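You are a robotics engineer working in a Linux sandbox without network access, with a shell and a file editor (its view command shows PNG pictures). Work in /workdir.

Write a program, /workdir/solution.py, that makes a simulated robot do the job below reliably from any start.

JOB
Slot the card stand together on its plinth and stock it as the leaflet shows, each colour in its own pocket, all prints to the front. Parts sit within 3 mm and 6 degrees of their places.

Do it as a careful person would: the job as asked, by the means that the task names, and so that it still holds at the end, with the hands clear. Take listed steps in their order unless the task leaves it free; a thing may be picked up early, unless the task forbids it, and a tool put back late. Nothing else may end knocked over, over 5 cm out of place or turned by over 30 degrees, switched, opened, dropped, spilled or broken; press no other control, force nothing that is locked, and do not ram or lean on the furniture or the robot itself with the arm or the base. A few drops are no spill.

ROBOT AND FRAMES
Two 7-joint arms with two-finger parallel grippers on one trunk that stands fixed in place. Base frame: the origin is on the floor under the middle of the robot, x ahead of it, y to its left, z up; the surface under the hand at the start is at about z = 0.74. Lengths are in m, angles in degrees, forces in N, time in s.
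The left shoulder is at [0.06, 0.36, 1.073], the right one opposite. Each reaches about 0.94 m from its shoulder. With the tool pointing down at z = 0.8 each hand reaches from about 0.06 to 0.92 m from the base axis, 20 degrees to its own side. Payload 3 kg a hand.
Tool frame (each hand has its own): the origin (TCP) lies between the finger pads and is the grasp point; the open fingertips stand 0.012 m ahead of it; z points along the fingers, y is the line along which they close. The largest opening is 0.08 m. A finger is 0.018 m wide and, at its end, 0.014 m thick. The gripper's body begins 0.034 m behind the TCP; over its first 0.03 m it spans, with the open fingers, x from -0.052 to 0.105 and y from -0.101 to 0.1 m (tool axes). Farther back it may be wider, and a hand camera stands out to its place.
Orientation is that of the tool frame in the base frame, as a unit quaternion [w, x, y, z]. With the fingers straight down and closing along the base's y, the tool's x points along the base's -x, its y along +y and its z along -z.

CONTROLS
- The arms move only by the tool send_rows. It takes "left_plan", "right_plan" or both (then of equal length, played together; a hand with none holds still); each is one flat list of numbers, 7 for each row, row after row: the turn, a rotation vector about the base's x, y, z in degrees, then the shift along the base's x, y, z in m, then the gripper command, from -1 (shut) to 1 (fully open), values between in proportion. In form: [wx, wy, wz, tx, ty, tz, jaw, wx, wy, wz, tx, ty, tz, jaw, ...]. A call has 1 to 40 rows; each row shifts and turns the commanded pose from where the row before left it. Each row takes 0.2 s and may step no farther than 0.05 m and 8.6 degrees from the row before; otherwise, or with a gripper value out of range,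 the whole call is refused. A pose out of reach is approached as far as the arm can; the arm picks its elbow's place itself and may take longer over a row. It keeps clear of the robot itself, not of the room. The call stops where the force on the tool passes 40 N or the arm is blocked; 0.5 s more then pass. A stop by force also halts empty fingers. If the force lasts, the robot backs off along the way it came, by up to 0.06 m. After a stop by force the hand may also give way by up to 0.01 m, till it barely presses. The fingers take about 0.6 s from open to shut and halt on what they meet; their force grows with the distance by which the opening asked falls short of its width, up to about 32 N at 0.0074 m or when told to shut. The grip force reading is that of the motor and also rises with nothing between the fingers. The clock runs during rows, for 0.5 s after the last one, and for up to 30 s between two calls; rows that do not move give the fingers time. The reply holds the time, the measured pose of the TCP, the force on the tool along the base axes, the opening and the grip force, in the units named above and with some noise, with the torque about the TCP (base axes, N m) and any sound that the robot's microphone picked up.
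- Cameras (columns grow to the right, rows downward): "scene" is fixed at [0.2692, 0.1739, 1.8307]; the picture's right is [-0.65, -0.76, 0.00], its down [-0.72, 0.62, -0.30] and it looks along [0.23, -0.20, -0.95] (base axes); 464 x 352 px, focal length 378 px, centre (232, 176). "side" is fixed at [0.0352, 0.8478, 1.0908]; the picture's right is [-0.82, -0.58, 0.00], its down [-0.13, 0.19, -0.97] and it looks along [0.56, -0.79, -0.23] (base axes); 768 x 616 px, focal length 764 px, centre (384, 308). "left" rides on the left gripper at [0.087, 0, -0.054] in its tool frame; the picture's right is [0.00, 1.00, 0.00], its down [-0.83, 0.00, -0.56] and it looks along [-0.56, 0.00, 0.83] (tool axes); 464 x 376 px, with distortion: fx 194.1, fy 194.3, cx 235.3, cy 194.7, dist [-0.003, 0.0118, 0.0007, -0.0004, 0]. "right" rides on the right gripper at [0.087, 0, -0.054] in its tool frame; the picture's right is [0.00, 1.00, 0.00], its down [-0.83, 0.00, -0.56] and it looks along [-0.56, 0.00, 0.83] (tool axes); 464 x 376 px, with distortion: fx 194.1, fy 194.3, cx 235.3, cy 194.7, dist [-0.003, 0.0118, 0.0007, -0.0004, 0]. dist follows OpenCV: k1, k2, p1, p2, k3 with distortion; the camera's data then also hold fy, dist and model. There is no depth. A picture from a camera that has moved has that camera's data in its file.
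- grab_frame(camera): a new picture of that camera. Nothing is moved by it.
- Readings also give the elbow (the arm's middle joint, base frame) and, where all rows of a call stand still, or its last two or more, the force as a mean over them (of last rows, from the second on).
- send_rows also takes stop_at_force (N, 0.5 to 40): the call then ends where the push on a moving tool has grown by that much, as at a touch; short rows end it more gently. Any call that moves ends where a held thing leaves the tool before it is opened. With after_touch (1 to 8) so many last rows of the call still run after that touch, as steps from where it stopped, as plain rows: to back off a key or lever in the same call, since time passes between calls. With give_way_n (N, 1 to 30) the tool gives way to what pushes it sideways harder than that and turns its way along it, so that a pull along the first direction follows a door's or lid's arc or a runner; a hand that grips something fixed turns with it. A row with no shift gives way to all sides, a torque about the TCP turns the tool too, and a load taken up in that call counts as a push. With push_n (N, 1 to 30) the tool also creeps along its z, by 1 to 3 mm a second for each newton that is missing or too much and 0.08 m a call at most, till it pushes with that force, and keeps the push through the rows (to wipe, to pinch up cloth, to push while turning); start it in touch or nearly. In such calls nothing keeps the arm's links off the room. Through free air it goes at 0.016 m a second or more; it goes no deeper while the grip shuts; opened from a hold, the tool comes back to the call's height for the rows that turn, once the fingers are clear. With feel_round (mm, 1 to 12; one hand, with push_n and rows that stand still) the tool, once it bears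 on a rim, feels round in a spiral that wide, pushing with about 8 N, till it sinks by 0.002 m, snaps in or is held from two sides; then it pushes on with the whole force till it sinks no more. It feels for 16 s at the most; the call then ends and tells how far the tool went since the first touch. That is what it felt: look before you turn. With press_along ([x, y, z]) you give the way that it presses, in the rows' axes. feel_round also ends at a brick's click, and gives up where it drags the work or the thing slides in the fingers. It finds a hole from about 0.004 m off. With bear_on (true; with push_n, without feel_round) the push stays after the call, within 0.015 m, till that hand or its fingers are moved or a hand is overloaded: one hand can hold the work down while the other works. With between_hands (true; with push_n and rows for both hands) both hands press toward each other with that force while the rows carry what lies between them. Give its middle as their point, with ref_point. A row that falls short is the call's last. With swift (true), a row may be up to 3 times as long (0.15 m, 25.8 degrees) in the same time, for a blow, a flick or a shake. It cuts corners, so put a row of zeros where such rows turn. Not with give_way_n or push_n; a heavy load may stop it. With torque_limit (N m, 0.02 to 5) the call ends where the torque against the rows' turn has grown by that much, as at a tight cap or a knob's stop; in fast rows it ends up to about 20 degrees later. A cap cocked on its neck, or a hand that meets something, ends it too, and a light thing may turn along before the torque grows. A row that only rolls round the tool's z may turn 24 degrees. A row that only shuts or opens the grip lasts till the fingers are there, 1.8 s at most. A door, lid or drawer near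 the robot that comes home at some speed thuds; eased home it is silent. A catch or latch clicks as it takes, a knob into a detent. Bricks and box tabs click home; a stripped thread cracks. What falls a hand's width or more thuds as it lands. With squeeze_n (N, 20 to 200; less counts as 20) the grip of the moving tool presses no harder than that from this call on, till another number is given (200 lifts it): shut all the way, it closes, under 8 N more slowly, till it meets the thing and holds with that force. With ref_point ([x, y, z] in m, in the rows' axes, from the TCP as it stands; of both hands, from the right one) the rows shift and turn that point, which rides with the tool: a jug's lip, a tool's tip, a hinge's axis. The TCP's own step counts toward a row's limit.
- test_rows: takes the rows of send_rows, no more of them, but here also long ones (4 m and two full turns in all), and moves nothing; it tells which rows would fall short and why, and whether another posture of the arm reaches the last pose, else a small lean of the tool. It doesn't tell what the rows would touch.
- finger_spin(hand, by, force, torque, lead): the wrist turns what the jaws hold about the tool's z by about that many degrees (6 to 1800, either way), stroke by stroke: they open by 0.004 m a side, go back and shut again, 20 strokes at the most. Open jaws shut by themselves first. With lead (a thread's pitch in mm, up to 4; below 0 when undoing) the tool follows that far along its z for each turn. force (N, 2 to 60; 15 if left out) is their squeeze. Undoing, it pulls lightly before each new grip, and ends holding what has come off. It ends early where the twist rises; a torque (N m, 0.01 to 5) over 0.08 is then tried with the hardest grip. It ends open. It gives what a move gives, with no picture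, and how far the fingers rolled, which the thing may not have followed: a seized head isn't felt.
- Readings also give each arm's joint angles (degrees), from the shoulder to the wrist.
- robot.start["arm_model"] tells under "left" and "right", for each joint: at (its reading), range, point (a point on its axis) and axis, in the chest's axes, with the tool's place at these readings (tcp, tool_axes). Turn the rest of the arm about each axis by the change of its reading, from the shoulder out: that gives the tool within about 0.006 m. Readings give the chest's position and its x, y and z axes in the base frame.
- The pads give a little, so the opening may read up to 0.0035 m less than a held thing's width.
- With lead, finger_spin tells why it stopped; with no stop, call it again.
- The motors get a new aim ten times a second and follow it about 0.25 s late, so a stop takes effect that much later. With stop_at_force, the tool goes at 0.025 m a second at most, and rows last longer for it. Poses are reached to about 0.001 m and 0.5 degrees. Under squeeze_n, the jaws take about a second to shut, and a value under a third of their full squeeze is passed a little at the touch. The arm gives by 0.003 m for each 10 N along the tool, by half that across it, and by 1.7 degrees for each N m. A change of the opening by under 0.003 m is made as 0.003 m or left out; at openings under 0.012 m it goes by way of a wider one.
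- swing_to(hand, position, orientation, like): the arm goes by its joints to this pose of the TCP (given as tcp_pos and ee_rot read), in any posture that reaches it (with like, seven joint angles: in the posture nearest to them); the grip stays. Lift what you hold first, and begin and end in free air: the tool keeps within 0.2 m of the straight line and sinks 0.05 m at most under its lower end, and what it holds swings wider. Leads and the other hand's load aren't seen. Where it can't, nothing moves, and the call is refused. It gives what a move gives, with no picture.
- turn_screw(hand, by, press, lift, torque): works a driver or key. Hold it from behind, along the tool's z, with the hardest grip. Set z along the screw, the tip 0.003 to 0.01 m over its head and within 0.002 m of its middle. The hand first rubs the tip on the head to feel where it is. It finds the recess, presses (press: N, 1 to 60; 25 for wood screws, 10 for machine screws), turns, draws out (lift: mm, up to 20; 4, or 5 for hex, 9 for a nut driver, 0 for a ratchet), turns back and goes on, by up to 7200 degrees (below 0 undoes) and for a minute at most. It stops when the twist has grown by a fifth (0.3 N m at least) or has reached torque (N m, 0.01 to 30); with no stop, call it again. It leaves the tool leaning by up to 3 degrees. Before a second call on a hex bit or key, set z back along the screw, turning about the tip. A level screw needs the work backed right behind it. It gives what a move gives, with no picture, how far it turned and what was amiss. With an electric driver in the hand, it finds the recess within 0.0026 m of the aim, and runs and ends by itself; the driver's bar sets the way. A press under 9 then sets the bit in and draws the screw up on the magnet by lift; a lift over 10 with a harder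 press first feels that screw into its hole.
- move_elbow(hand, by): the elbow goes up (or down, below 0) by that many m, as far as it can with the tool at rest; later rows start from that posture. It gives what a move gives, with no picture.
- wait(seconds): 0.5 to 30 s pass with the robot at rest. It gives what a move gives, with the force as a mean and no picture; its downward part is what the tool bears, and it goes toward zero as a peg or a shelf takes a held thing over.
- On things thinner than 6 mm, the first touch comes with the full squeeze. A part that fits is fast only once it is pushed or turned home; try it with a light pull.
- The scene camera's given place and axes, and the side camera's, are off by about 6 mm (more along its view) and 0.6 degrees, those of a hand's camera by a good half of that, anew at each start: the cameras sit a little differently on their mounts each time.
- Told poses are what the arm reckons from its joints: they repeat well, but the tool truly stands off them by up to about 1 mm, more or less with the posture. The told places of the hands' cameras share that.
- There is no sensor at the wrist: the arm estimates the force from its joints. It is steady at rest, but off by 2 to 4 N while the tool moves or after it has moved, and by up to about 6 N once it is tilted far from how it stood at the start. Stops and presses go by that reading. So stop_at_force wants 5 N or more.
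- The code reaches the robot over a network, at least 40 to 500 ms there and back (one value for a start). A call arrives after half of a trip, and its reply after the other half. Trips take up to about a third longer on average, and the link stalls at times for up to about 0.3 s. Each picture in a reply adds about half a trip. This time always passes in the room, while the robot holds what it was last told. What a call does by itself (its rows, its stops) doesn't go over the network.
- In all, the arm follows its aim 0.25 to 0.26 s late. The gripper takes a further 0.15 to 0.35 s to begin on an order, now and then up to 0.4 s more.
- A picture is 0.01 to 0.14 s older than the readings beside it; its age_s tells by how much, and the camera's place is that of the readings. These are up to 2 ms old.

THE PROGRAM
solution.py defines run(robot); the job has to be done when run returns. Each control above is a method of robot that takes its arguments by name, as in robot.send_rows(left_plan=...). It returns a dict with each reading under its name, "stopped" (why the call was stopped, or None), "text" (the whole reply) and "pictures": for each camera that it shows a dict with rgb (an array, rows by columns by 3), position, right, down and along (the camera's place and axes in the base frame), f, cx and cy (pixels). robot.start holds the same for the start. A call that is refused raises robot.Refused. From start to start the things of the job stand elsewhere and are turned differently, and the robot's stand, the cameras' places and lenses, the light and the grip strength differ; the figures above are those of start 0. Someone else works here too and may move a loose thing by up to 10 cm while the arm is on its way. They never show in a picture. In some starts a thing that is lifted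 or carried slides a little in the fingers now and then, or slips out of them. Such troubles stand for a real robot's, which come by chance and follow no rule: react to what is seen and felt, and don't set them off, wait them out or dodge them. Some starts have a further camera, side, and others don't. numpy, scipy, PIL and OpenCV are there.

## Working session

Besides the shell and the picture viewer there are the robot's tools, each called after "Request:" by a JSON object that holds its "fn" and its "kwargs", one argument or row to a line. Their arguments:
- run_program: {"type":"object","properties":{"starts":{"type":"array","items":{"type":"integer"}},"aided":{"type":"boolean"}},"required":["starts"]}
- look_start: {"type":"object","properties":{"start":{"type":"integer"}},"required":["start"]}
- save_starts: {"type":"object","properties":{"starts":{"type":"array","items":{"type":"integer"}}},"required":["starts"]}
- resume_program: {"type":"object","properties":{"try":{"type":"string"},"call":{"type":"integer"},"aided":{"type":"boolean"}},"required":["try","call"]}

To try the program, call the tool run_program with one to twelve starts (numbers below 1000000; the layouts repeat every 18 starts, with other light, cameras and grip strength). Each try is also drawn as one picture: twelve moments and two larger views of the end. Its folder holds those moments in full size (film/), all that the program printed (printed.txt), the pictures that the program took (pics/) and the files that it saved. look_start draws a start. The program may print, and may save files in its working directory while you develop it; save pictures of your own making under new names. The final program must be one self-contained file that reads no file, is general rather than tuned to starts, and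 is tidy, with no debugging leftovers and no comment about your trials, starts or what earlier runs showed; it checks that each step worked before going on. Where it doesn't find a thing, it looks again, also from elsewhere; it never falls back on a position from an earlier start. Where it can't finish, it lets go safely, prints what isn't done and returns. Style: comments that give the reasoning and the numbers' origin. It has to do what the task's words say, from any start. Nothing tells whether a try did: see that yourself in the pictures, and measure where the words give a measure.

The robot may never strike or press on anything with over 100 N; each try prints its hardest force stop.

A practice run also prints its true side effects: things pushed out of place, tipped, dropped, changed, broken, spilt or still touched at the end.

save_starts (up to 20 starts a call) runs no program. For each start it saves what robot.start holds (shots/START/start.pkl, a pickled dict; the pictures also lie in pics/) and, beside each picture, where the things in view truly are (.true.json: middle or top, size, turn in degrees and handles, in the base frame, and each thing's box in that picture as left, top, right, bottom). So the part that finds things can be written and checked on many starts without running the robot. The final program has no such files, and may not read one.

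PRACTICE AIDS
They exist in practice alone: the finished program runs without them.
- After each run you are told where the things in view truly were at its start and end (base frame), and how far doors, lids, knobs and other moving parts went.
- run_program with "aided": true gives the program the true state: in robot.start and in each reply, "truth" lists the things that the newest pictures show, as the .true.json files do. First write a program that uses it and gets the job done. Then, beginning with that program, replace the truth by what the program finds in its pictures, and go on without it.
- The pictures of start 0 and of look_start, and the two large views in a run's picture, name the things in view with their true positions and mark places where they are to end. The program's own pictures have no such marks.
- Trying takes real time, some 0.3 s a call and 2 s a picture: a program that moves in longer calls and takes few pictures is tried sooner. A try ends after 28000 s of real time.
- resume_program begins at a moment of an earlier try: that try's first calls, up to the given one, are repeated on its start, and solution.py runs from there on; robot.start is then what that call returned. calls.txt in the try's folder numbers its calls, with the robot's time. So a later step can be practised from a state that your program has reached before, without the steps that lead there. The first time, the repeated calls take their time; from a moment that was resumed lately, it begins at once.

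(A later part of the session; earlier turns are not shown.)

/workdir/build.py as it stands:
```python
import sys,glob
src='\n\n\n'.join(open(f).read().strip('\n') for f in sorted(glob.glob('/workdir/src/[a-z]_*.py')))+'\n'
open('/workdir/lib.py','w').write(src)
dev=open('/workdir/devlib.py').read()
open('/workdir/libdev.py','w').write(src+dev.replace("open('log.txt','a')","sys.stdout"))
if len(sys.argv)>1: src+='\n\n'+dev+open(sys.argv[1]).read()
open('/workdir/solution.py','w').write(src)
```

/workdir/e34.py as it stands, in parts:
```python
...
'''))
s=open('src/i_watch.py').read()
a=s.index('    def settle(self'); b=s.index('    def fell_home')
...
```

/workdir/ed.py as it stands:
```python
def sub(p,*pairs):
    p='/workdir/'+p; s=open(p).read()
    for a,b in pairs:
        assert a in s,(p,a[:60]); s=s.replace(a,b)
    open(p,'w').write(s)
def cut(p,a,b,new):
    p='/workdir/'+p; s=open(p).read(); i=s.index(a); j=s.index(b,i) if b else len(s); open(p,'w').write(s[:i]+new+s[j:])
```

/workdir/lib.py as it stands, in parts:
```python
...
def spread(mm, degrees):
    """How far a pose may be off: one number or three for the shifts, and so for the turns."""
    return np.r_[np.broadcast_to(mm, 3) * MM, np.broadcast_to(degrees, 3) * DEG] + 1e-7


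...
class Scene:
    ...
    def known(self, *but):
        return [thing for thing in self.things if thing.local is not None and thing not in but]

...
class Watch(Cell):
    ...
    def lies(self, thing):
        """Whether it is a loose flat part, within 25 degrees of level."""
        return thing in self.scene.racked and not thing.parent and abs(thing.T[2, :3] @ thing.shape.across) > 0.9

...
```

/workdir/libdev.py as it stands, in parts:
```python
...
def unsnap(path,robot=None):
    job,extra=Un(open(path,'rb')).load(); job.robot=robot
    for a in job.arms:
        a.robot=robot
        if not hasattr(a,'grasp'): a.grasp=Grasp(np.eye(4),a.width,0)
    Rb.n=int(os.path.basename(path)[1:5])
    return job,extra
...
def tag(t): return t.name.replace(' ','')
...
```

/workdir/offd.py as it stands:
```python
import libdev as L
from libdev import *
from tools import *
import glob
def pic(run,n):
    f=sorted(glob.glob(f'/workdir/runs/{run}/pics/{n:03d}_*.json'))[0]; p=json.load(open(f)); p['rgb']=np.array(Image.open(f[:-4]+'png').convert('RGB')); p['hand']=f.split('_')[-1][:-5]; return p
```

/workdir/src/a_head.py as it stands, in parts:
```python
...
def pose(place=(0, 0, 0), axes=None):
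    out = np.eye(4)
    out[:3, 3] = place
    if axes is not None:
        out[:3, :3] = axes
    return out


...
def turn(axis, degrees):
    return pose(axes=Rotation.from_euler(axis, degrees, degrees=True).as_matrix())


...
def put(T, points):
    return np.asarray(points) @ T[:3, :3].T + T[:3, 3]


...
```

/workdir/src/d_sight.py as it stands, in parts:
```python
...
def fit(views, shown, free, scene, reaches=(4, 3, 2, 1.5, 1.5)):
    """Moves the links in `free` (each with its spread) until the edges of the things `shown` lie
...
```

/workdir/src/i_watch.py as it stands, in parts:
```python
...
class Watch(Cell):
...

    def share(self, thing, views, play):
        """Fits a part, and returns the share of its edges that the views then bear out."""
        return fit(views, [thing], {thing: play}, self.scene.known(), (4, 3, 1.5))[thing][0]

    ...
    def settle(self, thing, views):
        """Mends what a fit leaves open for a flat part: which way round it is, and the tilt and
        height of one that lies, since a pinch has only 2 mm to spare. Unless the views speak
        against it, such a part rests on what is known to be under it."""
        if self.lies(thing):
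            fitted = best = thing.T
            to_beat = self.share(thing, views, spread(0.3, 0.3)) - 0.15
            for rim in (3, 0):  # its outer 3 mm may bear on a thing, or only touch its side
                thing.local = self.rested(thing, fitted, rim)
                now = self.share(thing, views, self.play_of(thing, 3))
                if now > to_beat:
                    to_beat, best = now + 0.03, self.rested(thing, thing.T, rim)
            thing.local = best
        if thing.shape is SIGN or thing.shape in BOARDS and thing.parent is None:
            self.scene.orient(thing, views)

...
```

```bash
cd /workdir && cat t116.py; cat t105.py; cat ev.sh; cat sl.sh; cat x11.py; cat x4.py
```

```text
# settle: recorded pose vs new rested pose, on lying parts
from offd import *
import sys
L.note=lambda *a:None
for r in sys.argv[1:]:
  for f in sorted(glob.glob(f'runs/{r}*/s*_i_*.pkl')):
    if not any(k in f for k in ('cheek','board','sign')): continue
    J,V=unsnap(f); t=next(x for x in J.scene.things if tag(x)==f.split('_')[-1][:-4])
    if not J.lies(t): continue
    old=t.T; s0=J.share(t,V,spread(.05,.05)); t.local=old
    s1=J.share(t,V,spread(4,4)); fitted=t.T; t0=time.time(); J.settle(t,V); new=t.T; s2=J.share(t,V,spread(.05,.05))
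    def dz(A,B):
        c=np.array(list(itertools.product(*zip(t.shape.low,t.shape.high)))); a,b=np.sort(put(A,c)[:,2]),np.sort(put(B,c)[:,2]); return abs(a-b).max()*1e3
    tl=lambda T:np.degrees(np.arccos(min(abs(T[2,:3]@t.shape.across),1)))
    print(f[5:-4].ljust(32),f'old {s0:.2f} t{tl(old):4.1f} | free {s1:.2f} t{tl(fitted):4.1f} | new {s2:.2f} t{tl(new):4.1f} z{put(new,t.shape.middle)[2]*1e3:.1f} dz old {dz(old,new):.1f} free {dz(fitted,new):.1f}','KEPT' if dz(fitted,new)<.01 else '')
from offd import *
import sys,time
L.note=lambda *a:None
for a in sys.argv[1:]:
    run,pat=a.split(':')[:2]; k=int((a.split(':')+['-1'])[2])
    f=sorted(glob.glob(f'runs/{run}*/s*_i_{pat}*.pkl'))[k]; job,V=unsnap(f)
    t=next(t for t in job.scene.things if tag(t).startswith(pat)); job.setbacks=[]
    if t.shape in BOARDS: t.local=None; job.scene.find_outline(t,V,t.last[:2,3:]+[-.15,.15],(.02,.06)) or job.scene.find_loose(t,V)
    job.share(t,V,spread(3,3)); job.settle(t,V); t0=time.time()
    try:
        m,mv=job.next_move(t,t.seat); r=(m.name,mv.arm.name,round(mv.cost,1),mv.grasp.width,(mv.grasp.T[:3,3]*1e3).round(),(m.T@mv.grasp.T)[:3,2],'goal',mv.goal[:3,3],mv.goal[2,:3])
    except Trouble as e: r=e
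    print(f[5:22],t.name,(put(t.T,t.shape.middle)*1e3).round(),t.T[2,:3],r,round(time.time()-t0))
# ev.sh RUN [from] [to] [width]: events
awk -v a=${2:-0} -v b=${3:-99999} '{n=substr($1,2)+0} /^\[/&&n>=a&&n<=b' runs/$1*/log.txt | grep -E "FORCED|TROUBLE|SETDOWN| pick |DRAG|HANDOVER|FIND|TAPS|NOWATCH|SEARCH base|BASE MOVED|RIVAL" | sed -E 's/ +/ /g; s/\(array\(//; s/\), array\(/ /; s/\)\)//; s/ dir .*lean/ lean/; s/TROUBLE in/!!/; s/([0-9]{3})\.[0-9]*/\1/g; s/\[ /[/g' | cut -c1-${4:-100}
sl () 
{ 
    awk -v a=$2 -v b=$3 '{n=substr($1,2)+0} n>=a&&n<=b' runs/$1/log.txt | sed -E "s/ eye .*//; s/stopped.*/STOP/; s/\{.*\} t [0-9.]+//; s/ +/ /g" | cut -c1-${4:-130}
}
# dev only: lets go of chosen parts in mid-air, to practise the recovery
_run=run
import json
CFG=json.load(open('/workdir/drop.json'))
_ap=Hands.approach; TODO={}
def ap(s,arm,before,tool):
    t=s.load(arm)
    if t is not None and TODO.get(t.name):
        mode=TODO[t.name].pop(0)
        if mode=='away':
            note('FORCED put_away',t.name); s.put_away(); raise Trouble('forced put away')
        u=RNG.random()**CFG.get('power',1.5); g=between(arm.aim,before,u); g[2,3]=max(arm.aim[2,3]+RNG.uniform(.03,.1),before[2,3])
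        g=g@turn('x',RNG.normal()*7)@turn('y',RNG.normal()*7)
        for up in (0,30,60):
            try: s.travel(arm,raised(g,up)); break
            except NoWay: pass
        note('FORCED drop',t.name,round(u,2),arm.tool[:3,3]); arm.jaws(min(arm.gap+12,80)); arm.jaws(0)
        raise Trouble('the held thing left the tool')
    return _ap(s,arm,before,tool)
Hands.approach=ap
def run(robot):
    global RNG
    t0=time.time(); RNG=np.random.default_rng(int(abs(robot.start['left_tcp_pos'][1]*1e4))+int(robot.start['pictures']['left']['rgb'].sum())+CFG['seed'])
    for names,n,mode in CFG['drops']:
        for k in RNG.permutation(names)[:n]: TODO.setdefault(str(k),[]).append(mode)
    note('PLAN',TODO)
    if CFG.get('pitch'):
        global pinches_for
        pf=pinches_for; want=RNG.choice([14,26])
        def pinches_for(shape): return [g._replace(cost=g.cost+(0 if abs(g.cost-5-want/15)<.01 else 2.5)) if g.spare else g for g in pf(shape)]
    if CFG.get('drag'):
        ub=Planner.unblock; dragged=set(); ez=Planner.ease
        def unblock(s,t,plan,depth=2):
            if t in s.scene.racked and t.name not in dragged:
                Planner.ease=lambda s,t,P,o: ez(s,t,P,o)+(np.linalg.norm(P[:,:3,3]-P[0,:3,3],axis=1)>.035)*3
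                m=s.dragging(t); Planner.ease=ez
                if m: return t,m
            return ub(s,t,plan,depth)
        Planner.unblock=unblock; wrap(Hands,'drag',before=lambda s,t,m:dragged.add(t.name))
    st=Job.steps
    def steps(s):
        for x in st(s):
            if CFG['until'] and CFG['until'] in x[0].name: note('FINISHED'); raise Trouble('the test is over')
            yield x
    Job.steps=steps
    try: _run(Rb(robot))
    except Exception as e: note(traceback.format_exc()); print('EXC',repr(e)[:100])
    note('END',time.time()-t0)
_run=run
def run(robot):
    t0=time.time()
    try: _run(Rb(robot))
    except Exception as e: note(traceback.format_exc()); print('EXC',repr(e)[:100])
    note('END',time.time()-t0)
```

```bash
cd /workdir && cp -r src src_bak12 && python - <<'E'
from ed import *
sub('src/i_watch.py',("to_beat = self.share(thing, views, spread(0.3, 0.3)) - 0.15","to_beat = self.share(thing, views, spread(0.3, 0.3)) - 0.08"))
E
python build.py x4.py && timeout 550 python t116.py 055 2>&1 | awk '{print}' | cut -c1-150 | awk 'NR<=90'
```

```text
055_start103/s0101_i_cheek1      old 0.98 t 0.0 | free 0.97 t 0.5 | new 0.98 t 0.1 z759.1 dz old 0.3 free 0.7 
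055_start103/s0122_i_cheek1      old 0.94 t 0.0 | free 0.94 t 0.1 | new 0.93 t 0.0 z742.5 dz old 0.0 free 0.8 
055_start103/s0182_i_cheek2      old 0.78 t 0.0 | free 0.91 t 4.0 | new 0.97 t 5.2 z755.4 dz old 9.1 free 1.4 
055_start103/s0201_i_cheek2      old 0.60 t 0.0 | free 0.79 t 3.3 | new 0.91 t 5.1 z755.3 dz old 9.1 free 2.2 
055_start103/s0239_i_cheek2      old 0.92 t 5.2 | free 0.94 t 5.2 | new 0.93 t 5.1 z755.2 dz old 0.2 free 0.2 
055_start103/s0268_i_cheek2      old 0.78 t 0.0 | free 0.93 t 4.7 | new 0.92 t 5.6 z755.2 dz old 9.2 free 1.3 
055_start103/s0289_i_cheek2      old 0.59 t 0.0 | free 0.79 t 4.3 | new 0.92 t 5.6 z754.9 dz old 9.2 free 2.6 
055_start103/s0315_i_cheek2      old 0.61 t 0.0 | free 0.82 t 3.1 | new 0.71 t 3.1 z756.3 dz old 6.5 free 0.0 KEPT
055_start103/s0345_i_cheek2      old 0.88 t10.2 | free 0.90 t10.2 | new 0.89 t10.2 z752.0 dz old 0.0 free 0.0 KEPT
055_start103/s0374_i_cheek2      old 0.94 t 9.1 | free 0.94 t 9.1 | new 0.94 t 9.1 z751.7 dz old 0.0 free 0.0 KEPT
055_start103/s0413_i_board4      old 0.72 t 0.0 | free 0.81 t 0.2 | new 0.82 t 0.0 z742.5 dz old 0.2 free 1.2 
055_start103/s0418_i_cheek2      old 0.90 t 8.6 | free 0.91 t 9.2 | new 0.91 t 9.2 z751.4 dz old 0.9 free 0.0 KEPT
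055_start103/s0444_i_cheek2      old 0.96 t 0.0 | free 0.95 t 0.2 | new 0.96 t 0.0 z742.5 dz old 0.1 free 0.5 
055_start104/s0105_i_cheek1      old 0.97 t13.2 | free 0.98 t13.3 | new 0.98 t13.3 z761.0 dz old 0.1 free 0.0 KEPT
055_start104/s0168_i_cheek2      old 0.97 t14.0 | free 0.97 t14.0 | new 0.97 t14.0 z767.7 dz old 0.0 free 0.0 KEPT
055_start104/s0189_i_cheek2      old 0.68 t14.3 | free 0.67 t14.7 | new 0.61 t15.2 z762.9 dz old 6.3 free 5.3 
055_start104/s0208_i_cheek2      old 0.57 t 0.0 | free 0.69 t 7.4 | new 0.68 t17.7 z752.0 dz old 34.1 free 22.8 
055_start104/s0241_i_cheek2      old 0.74 t 0.0 | free 0.96 t 4.5 | new 0.91 t 4.5 z746.8 dz old 8.2 free 1.2 
055_start104/s0245_i_cheek2      old 0.73 t 0.0 | free 0.95 t 4.1 | new 0.95 t 4.5 z746.8 dz old 8.2 free 1.8 
055_start104/s0264_i_cheek2      old 0.70 t 0.0 | free 0.75 t 1.6 | new 0.68 t 0.0 z742.5 dz old 7.7 free 9.2 
055_start104/s0268_i_cheek2      old 0.73 t 0.0 | free 0.77 t 1.5 | new 0.70 t 0.0 z742.5 dz old 7.7 free 8.3 
055_start104/s0272_i_cheek2      old 0.74 t 0.0 | free 0.73 t 1.2 | new 0.68 t 0.0 z742.5 dz old 7.7 free 8.3 
055_start104/s0276_i_cheek2      old 0.70 t 0.0 | free 0.73 t 1.4 | new 0.74 t 5.3 z748.6 dz old 7.9 free 6.5 
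055_start104/s0280_i_cheek2      old 0.67 t 0.0 | free 0.66 t 1.7 | new 0.74 t 5.0 z748.3 dz old 7.9 free 6.9 
055_start104/s0284_i_cheek2      old 0.71 t 0.0 | free 0.74 t 1.7 | new 0.76 t 5.3 z748.6 dz old 7.9 free 6.8 
055_start105/s0090_i_cheek1      old 0.99 t12.5 | free 0.99 t12.5 | new 0.99 t12.5 z759.1 dz old 0.0 free 0.0 KEPT
055_start105/s0111_i_cheek1      old 0.99 t12.6 | free 0.99 t12.6 | new 0.99 t12.6 z759.3 dz old 0.0 free 0.0 KEPT
055_start105/s0132_i_cheek1      old 0.77 t13.2 | free 0.98 t12.1 | new 0.98 t12.1 z757.1 dz old 2.2 free 0.0 KEPT
055_start105/s0165_i_cheek1      old 0.93 t 0.0 | free 0.94 t 0.3 | new 0.93 t 0.0 z742.5 dz old 0.0 free 0.6 
055_start105/s0249_i_cheek2      old 0.94 t17.2 | free 0.94 t17.2 | new 0.94 t17.2 z763.4 dz old 0.0 free 0.0 KEPT
055_start105/s0269_i_cheek2      old 0.95 t 0.0 | free 0.95 t 0.2 | new 0.94 t 0.0 z742.5 dz old 0.0 free 0.5 
055_start107/s0093_i_cheek1      old 0.93 t 0.0 | free 0.92 t 0.8 | new 0.93 t 0.1 z758.7 dz old 0.1 free 1.0 
055_start108/s0169_i_cheek2      old 0.95 t 0.6 | free 0.96 t 0.6 | new 0.95 t 0.6 z744.1 dz old 0.1 free 0.0 KEPT
055_start108/s0202_i_cheek2      old 0.92 t 0.0 | free 0.92 t 0.5 | new 0.92 t 0.0 z742.5 dz old 0.0 free 1.0 
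055_start109/s0098_i_cheek1      old 0.93 t 0.0 | free 0.94 t 0.6 | new 0.93 t 0.0 z759.0 dz old 0.1 free 1.3 
055_start109/s0123_i_cheek1      old 0.93 t 0.0 | free 0.93 t 0.2 | new 0.92 t 0.0 z742.5 dz old 0.1 free 0.4 
055_start109/s0184_i_cheek2      old 1.00 t 0.0 | free 1.00 t 0.5 | new 1.00 t 0.5 z750.6 dz old 0.8 free 0.0 KEPT
055_start109/s0213_i_cheek2      old 0.69 t 0.0 | free 0.87 t 7.2 | new 0.93 t 7.4 z751.4 dz old 10.7 free 0.7 
055_start109/s0240_i_cheek2      old 0.94 t 0.0 | free 0.92 t 0.4 | new 0.93 t 0.0 z742.5 dz old 0.0 free 0.7 
055_start110/s0094_i_cheek1      old 0.95 t 0.0 | free 0.97 t 0.5 | new 0.95 t 0.2 z759.0 dz old 0.3 free 0.5 
055_start110/s0185_i_cheek2      old 0.95 t 9.2 | free 0.95 t 9.2 | new 0.95 t 9.1 z750.8 dz old 1.1 free 1.1 
055_start111/s0224_i_cheek2      old 0.98 t 0.2 | free 0.97 t 0.4 | new 0.97 t 0.4 z766.5 dz old 0.5 free 0.0 KEPT
055_start111/s0252_i_cheek2      old 0.92 t 0.0 | free 0.90 t 0.3 | new 0.90 t 0.0 z742.5 dz old 0.1 free 0.4 
```

```bash
cd /workdir && cat > t117.py <<'E'
from offd import *
import sys
L.note=lambda *a:None
for r in sys.argv[1:]:
  for f in sorted(glob.glob(f'runs/{r}*/s*_i_*.pkl')):
    if not any(k in f for k in ('cheek','board','sign')): continue
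    J,V=unsnap(f); t=next(x for x in J.scene.things if tag(x)==f.split('_')[-1][:-4])
    if not J.lies(t): continue
    s1=J.share(t,V,spread(4,4)); fitted=t.T
    if s1>.87: continue
    tl=lambda T:np.degrees(np.arccos(min(abs(T[2,:3]@t.shape.across),1)))
    t0=time.time(); mid=put(fitted,t.shape.middle); res=[]
    for yaw in range(0,360,60):
      for a in (7,):
        T=pose(mid+[0,0,.003])@turn('z',yaw)@turn('x',a)@turn('z',-yaw)@pose(-mid)@fitted
        t.local=T; s=J.share(t,V,spread(4,4)); res.append((round(s,2),round(tl(t.T),1),round(put(t.T,t.shape.middle)[2]*1e3,1)))
    t.local=fitted; s2=fit(V,[t],{t:spread(6,6)},J.scene.known(),(10,8,6,6,4,4,3,2,1.5))[t][0]
    print(f[5:-4].ljust(32),f'free {s1:.2f} t{tl(fitted):4.1f} wide {s2:.2f} t{tl(t.T):4.1f}',sorted(res)[::-1][:2],round(time.time()-t0,1))
E
timeout 550 python t117.py 055 2>&1 | cut -c1-170; sed -n 1,234p src/d_sight.py | grep -n "def fit" -A62
```

```text
055_start103/s0201_i_cheek2      free 0.79 t 3.3 wide 0.84 t 5.5 [(np.float64(0.94), np.float64(4.5), np.float64(756.2)), (np.float64(0.84), np.float64(5.6), np.float64(7
055_start103/s0289_i_cheek2      free 0.79 t 4.3 wide 0.85 t 5.7 [(np.float64(0.91), np.float64(5.1), np.float64(755.7)), (np.float64(0.91), np.float64(1.7), np.float64(7
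055_start103/s0315_i_cheek2      free 0.82 t 3.1 wide 0.81 t 5.9 [(np.float64(0.85), np.float64(4.1), np.float64(756.6)), (np.float64(0.84), np.float64(5.4), np.float64(7
055_start103/s0413_i_board4      free 0.81 t 0.2 wide 0.81 t 0.2 [(np.float64(0.73), np.float64(5.3), np.float64(746.1)), (np.float64(0.71), np.float64(2.5), np.float64(7
055_start104/s0189_i_cheek2      free 0.67 t14.7 wide 0.94 t16.5 [(np.float64(0.74), np.float64(15.9), np.float64(766.4)), (np.float64(0.64), np.float64(18.7), np.float64
055_start104/s0208_i_cheek2      free 0.69 t 7.4 wide 0.88 t15.2 [(np.float64(0.76), np.float64(11.7), np.float64(761.3)), (np.float64(0.73), np.float64(13.9), np.float64
055_start104/s0264_i_cheek2      free 0.75 t 1.6 wide 0.88 t 4.3 [(np.float64(0.8), np.float64(5.5), np.float64(748.5)), (np.float64(0.79), np.float64(5.4), np.float64(74
055_start104/s0268_i_cheek2      free 0.77 t 1.5 wide 0.88 t 4.5 [(np.float64(0.83), np.float64(5.2), np.float64(747.0)), (np.float64(0.79), np.float64(5.3), np.float64(7
055_start104/s0272_i_cheek2      free 0.73 t 1.2 wide 0.89 t 4.1 [(np.float64(0.87), np.float64(4.4), np.float64(746.9)), (np.float64(0.79), np.float64(3.5), np.float64(7
055_start104/s0276_i_cheek2      free 0.73 t 1.4 wide 0.90 t 4.2 [(np.float64(0.85), np.float64(4.9), np.float64(747.8)), (np.float64(0.78), np.float64(4.1), np.float64(7
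055_start104/s0280_i_cheek2      free 0.66 t 1.7 wide 0.86 t 3.9 [(np.float64(0.71), np.float64(5.4), np.float64(750.0)), (np.float64(0.69), np.float64(5.4), np.float64(7
055_start104/s0284_i_cheek2      free 0.74 t 1.7 wide 0.88 t 4.2 [(np.float64(0.84), np.float64(4.0), np.float64(748.0)), (np.float64(0.83), np.float64(4.9), np.float64(7
055_start109/s0213_i_cheek2      free 0.87 t 7.2 wide 0.80 t 9.5 [(np.float64(0.94), np.float64(7.3), np.float64(751.8)), (np.float64(0.94), np.float64(7.3), np.float64(7
193:def fit(views, shown, free, scene, reaches=(4, 3, 2, 1.5, 1.5)):
194-    """Moves the links in `free` (each with its spread) until the edges of the things `shown` lie
195-    on edges in the views; `scene` lists all that can hide them. Returns for each shown thing the
196-    share of its edge samples that found an edge, and their number."""
197-    column = {link: 6 * i for i, link in enumerate(free)}
198-    guess = [inv(link.local) for link in free]
199-    stiffness = np.concatenate(list(free.values())) ** -2
200-    for reach in reaches:
201-        marks = [(view, thing, points, normals, *view.find_edges(view.project(put(thing.T, points)), normals, reach))
202-                 for view in views for thing, points, normals in view.distinct_samples(shown, scene, reach)]
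203-        for _ in range(3):
204-            H = np.diag(stiffness)
205-            pull = stiffness * np.concatenate([to_twist(G @ link.local) for G, link in zip(guess, free)])
206-            tally = {thing: np.zeros(2) for thing in shown}
207-            for view, thing, points, normals, found, weights in marks:
208-                chain, stages = view.base.chain + thing.chain, []
209-                for link in chain[::-1]:
210-                    stages.insert(0, points)
211-                    points = put(link.local, points)
212-                miss = ((view.pixels(points) - found) * normals).sum(1)
213-                scaled = normals * view.focal / points[:, 2:]
214-                lever = np.c_[scaled, -(scaled * points[:, :2]).sum(1) / points[:, 2]]
215-                J = np.zeros((len(points), len(pull)))
216-                for link, stage in zip(chain, stages):
217-                    lever = lever @ link.local[:3, :3]
218-                    if link in column:
219-                        J[:, column[link]:column[link] + 6] = np.c_[lever, np.cross(stage, lever)]
220-                # Neighbouring samples share their errors, so each counts as good to 0.7 pixels.
221-                trust = weights / (1 + (miss / (0.3 * reach)) ** 2) / 0.7 ** 2
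222-                H += J.T @ (J * trust[:, None])
223-                pull += J.T @ (trust * miss)
224-                tally[thing] += ((weights > 0.1) & (abs(miss) < 1)).sum(), len(miss)
225-            for link, move in zip(free, np.linalg.solve(H, -pull).reshape(-1, 6)):
226-                link.local = link.local @ from_twist(move)
227-    return {thing: (good / max(count, 1), count) for thing, (good, count) in tally.items()}
228-
229-
230-def share_of(sights):
231-    """The share of all their edge samples that fits of several things bore out."""
232-    return sum(share * count for share, count in sights) / max(sum(count for _, count in sights), 1)
233-
234-
```

```bash
cd /workdir && python - <<'E'
from ed import *
sub('src/i_watch.py',("""            fitted = best = thing.T
            to_beat = self.share(thing, views, spread(0.3, 0.3)) - 0.08
""","""            close, fitted = self.share(thing, views, spread(0.3, 0.3)), thing.T
            # One end may be propped up by more than a close fit spans.
            wide = self.share(thing, views, spread(6, 6), (10, 8, 6, 6, 4, 4, 3, 2, 1.5))
            fitted = best = thing.T if wide > close + 0.04 else fitted
            to_beat = max(close, wide) - 0.08
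"""),
("""    def share(self, thing, views, play):""","""    def share(self, thing, views, play, reaches=(4, 3, 1.5)):"""),
("""self.scene.known(), (4, 3, 1.5))[thing][0]""","""self.scene.known(), reaches)[thing][0]"""))
E
python build.py x4.py && timeout 550 python t116.py 055_start103 055_start104 055_start109 2>&1 | cut -c1-150 | awk '$NF!="" && $7<0.93'; grep -n "def share\|Watch,'share'\|'share'" devlib.py
```

```text
055_start103/s0345_i_cheek2      old 0.88 t10.2 | free 0.90 t10.2 | new 0.89 t10.2 z752.0 dz old 0.0 free 0.0 KEPT
055_start104/s0189_i_cheek2      old 0.68 t14.3 | free 0.67 t14.7 | new 0.94 t16.5 z766.4 dz old 4.4 free 4.1 
```

```bash
cd /workdir && timeout 500 python t105.py 055_start104:cheek2 055_start103:cheek2:5 2>&1 | cut -c1-250; timeout 300 python smoke.py "[0]" 2>&1 | tail -5
```

```text
055_start104/s028 cheek 2 [814. 425. 747.] [ 1.   -0.   -0.07] ('cheek 2', 'left', np.float64(6.2), 47.1, array([12., 44., 80.]), array([-0.07,  0.02, -1.  ]), 'goal', array([0.57, 0.1 , 0.76]), array([1., 0., 0.])) 2
055_start103/s028 cheek 2 [532. 203. 755.] [ 1.  -0.  -0.1] ('cheek 2', 'right', 0, 0, array([16., 13., 32.]), array([ 0.06,  0.34, -0.94]), 'goal', array([0.65, 0.11, 0.76]), array([ 1. , -0. , -0.1])) 2
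0 ok 399 calls [] [] 72
```

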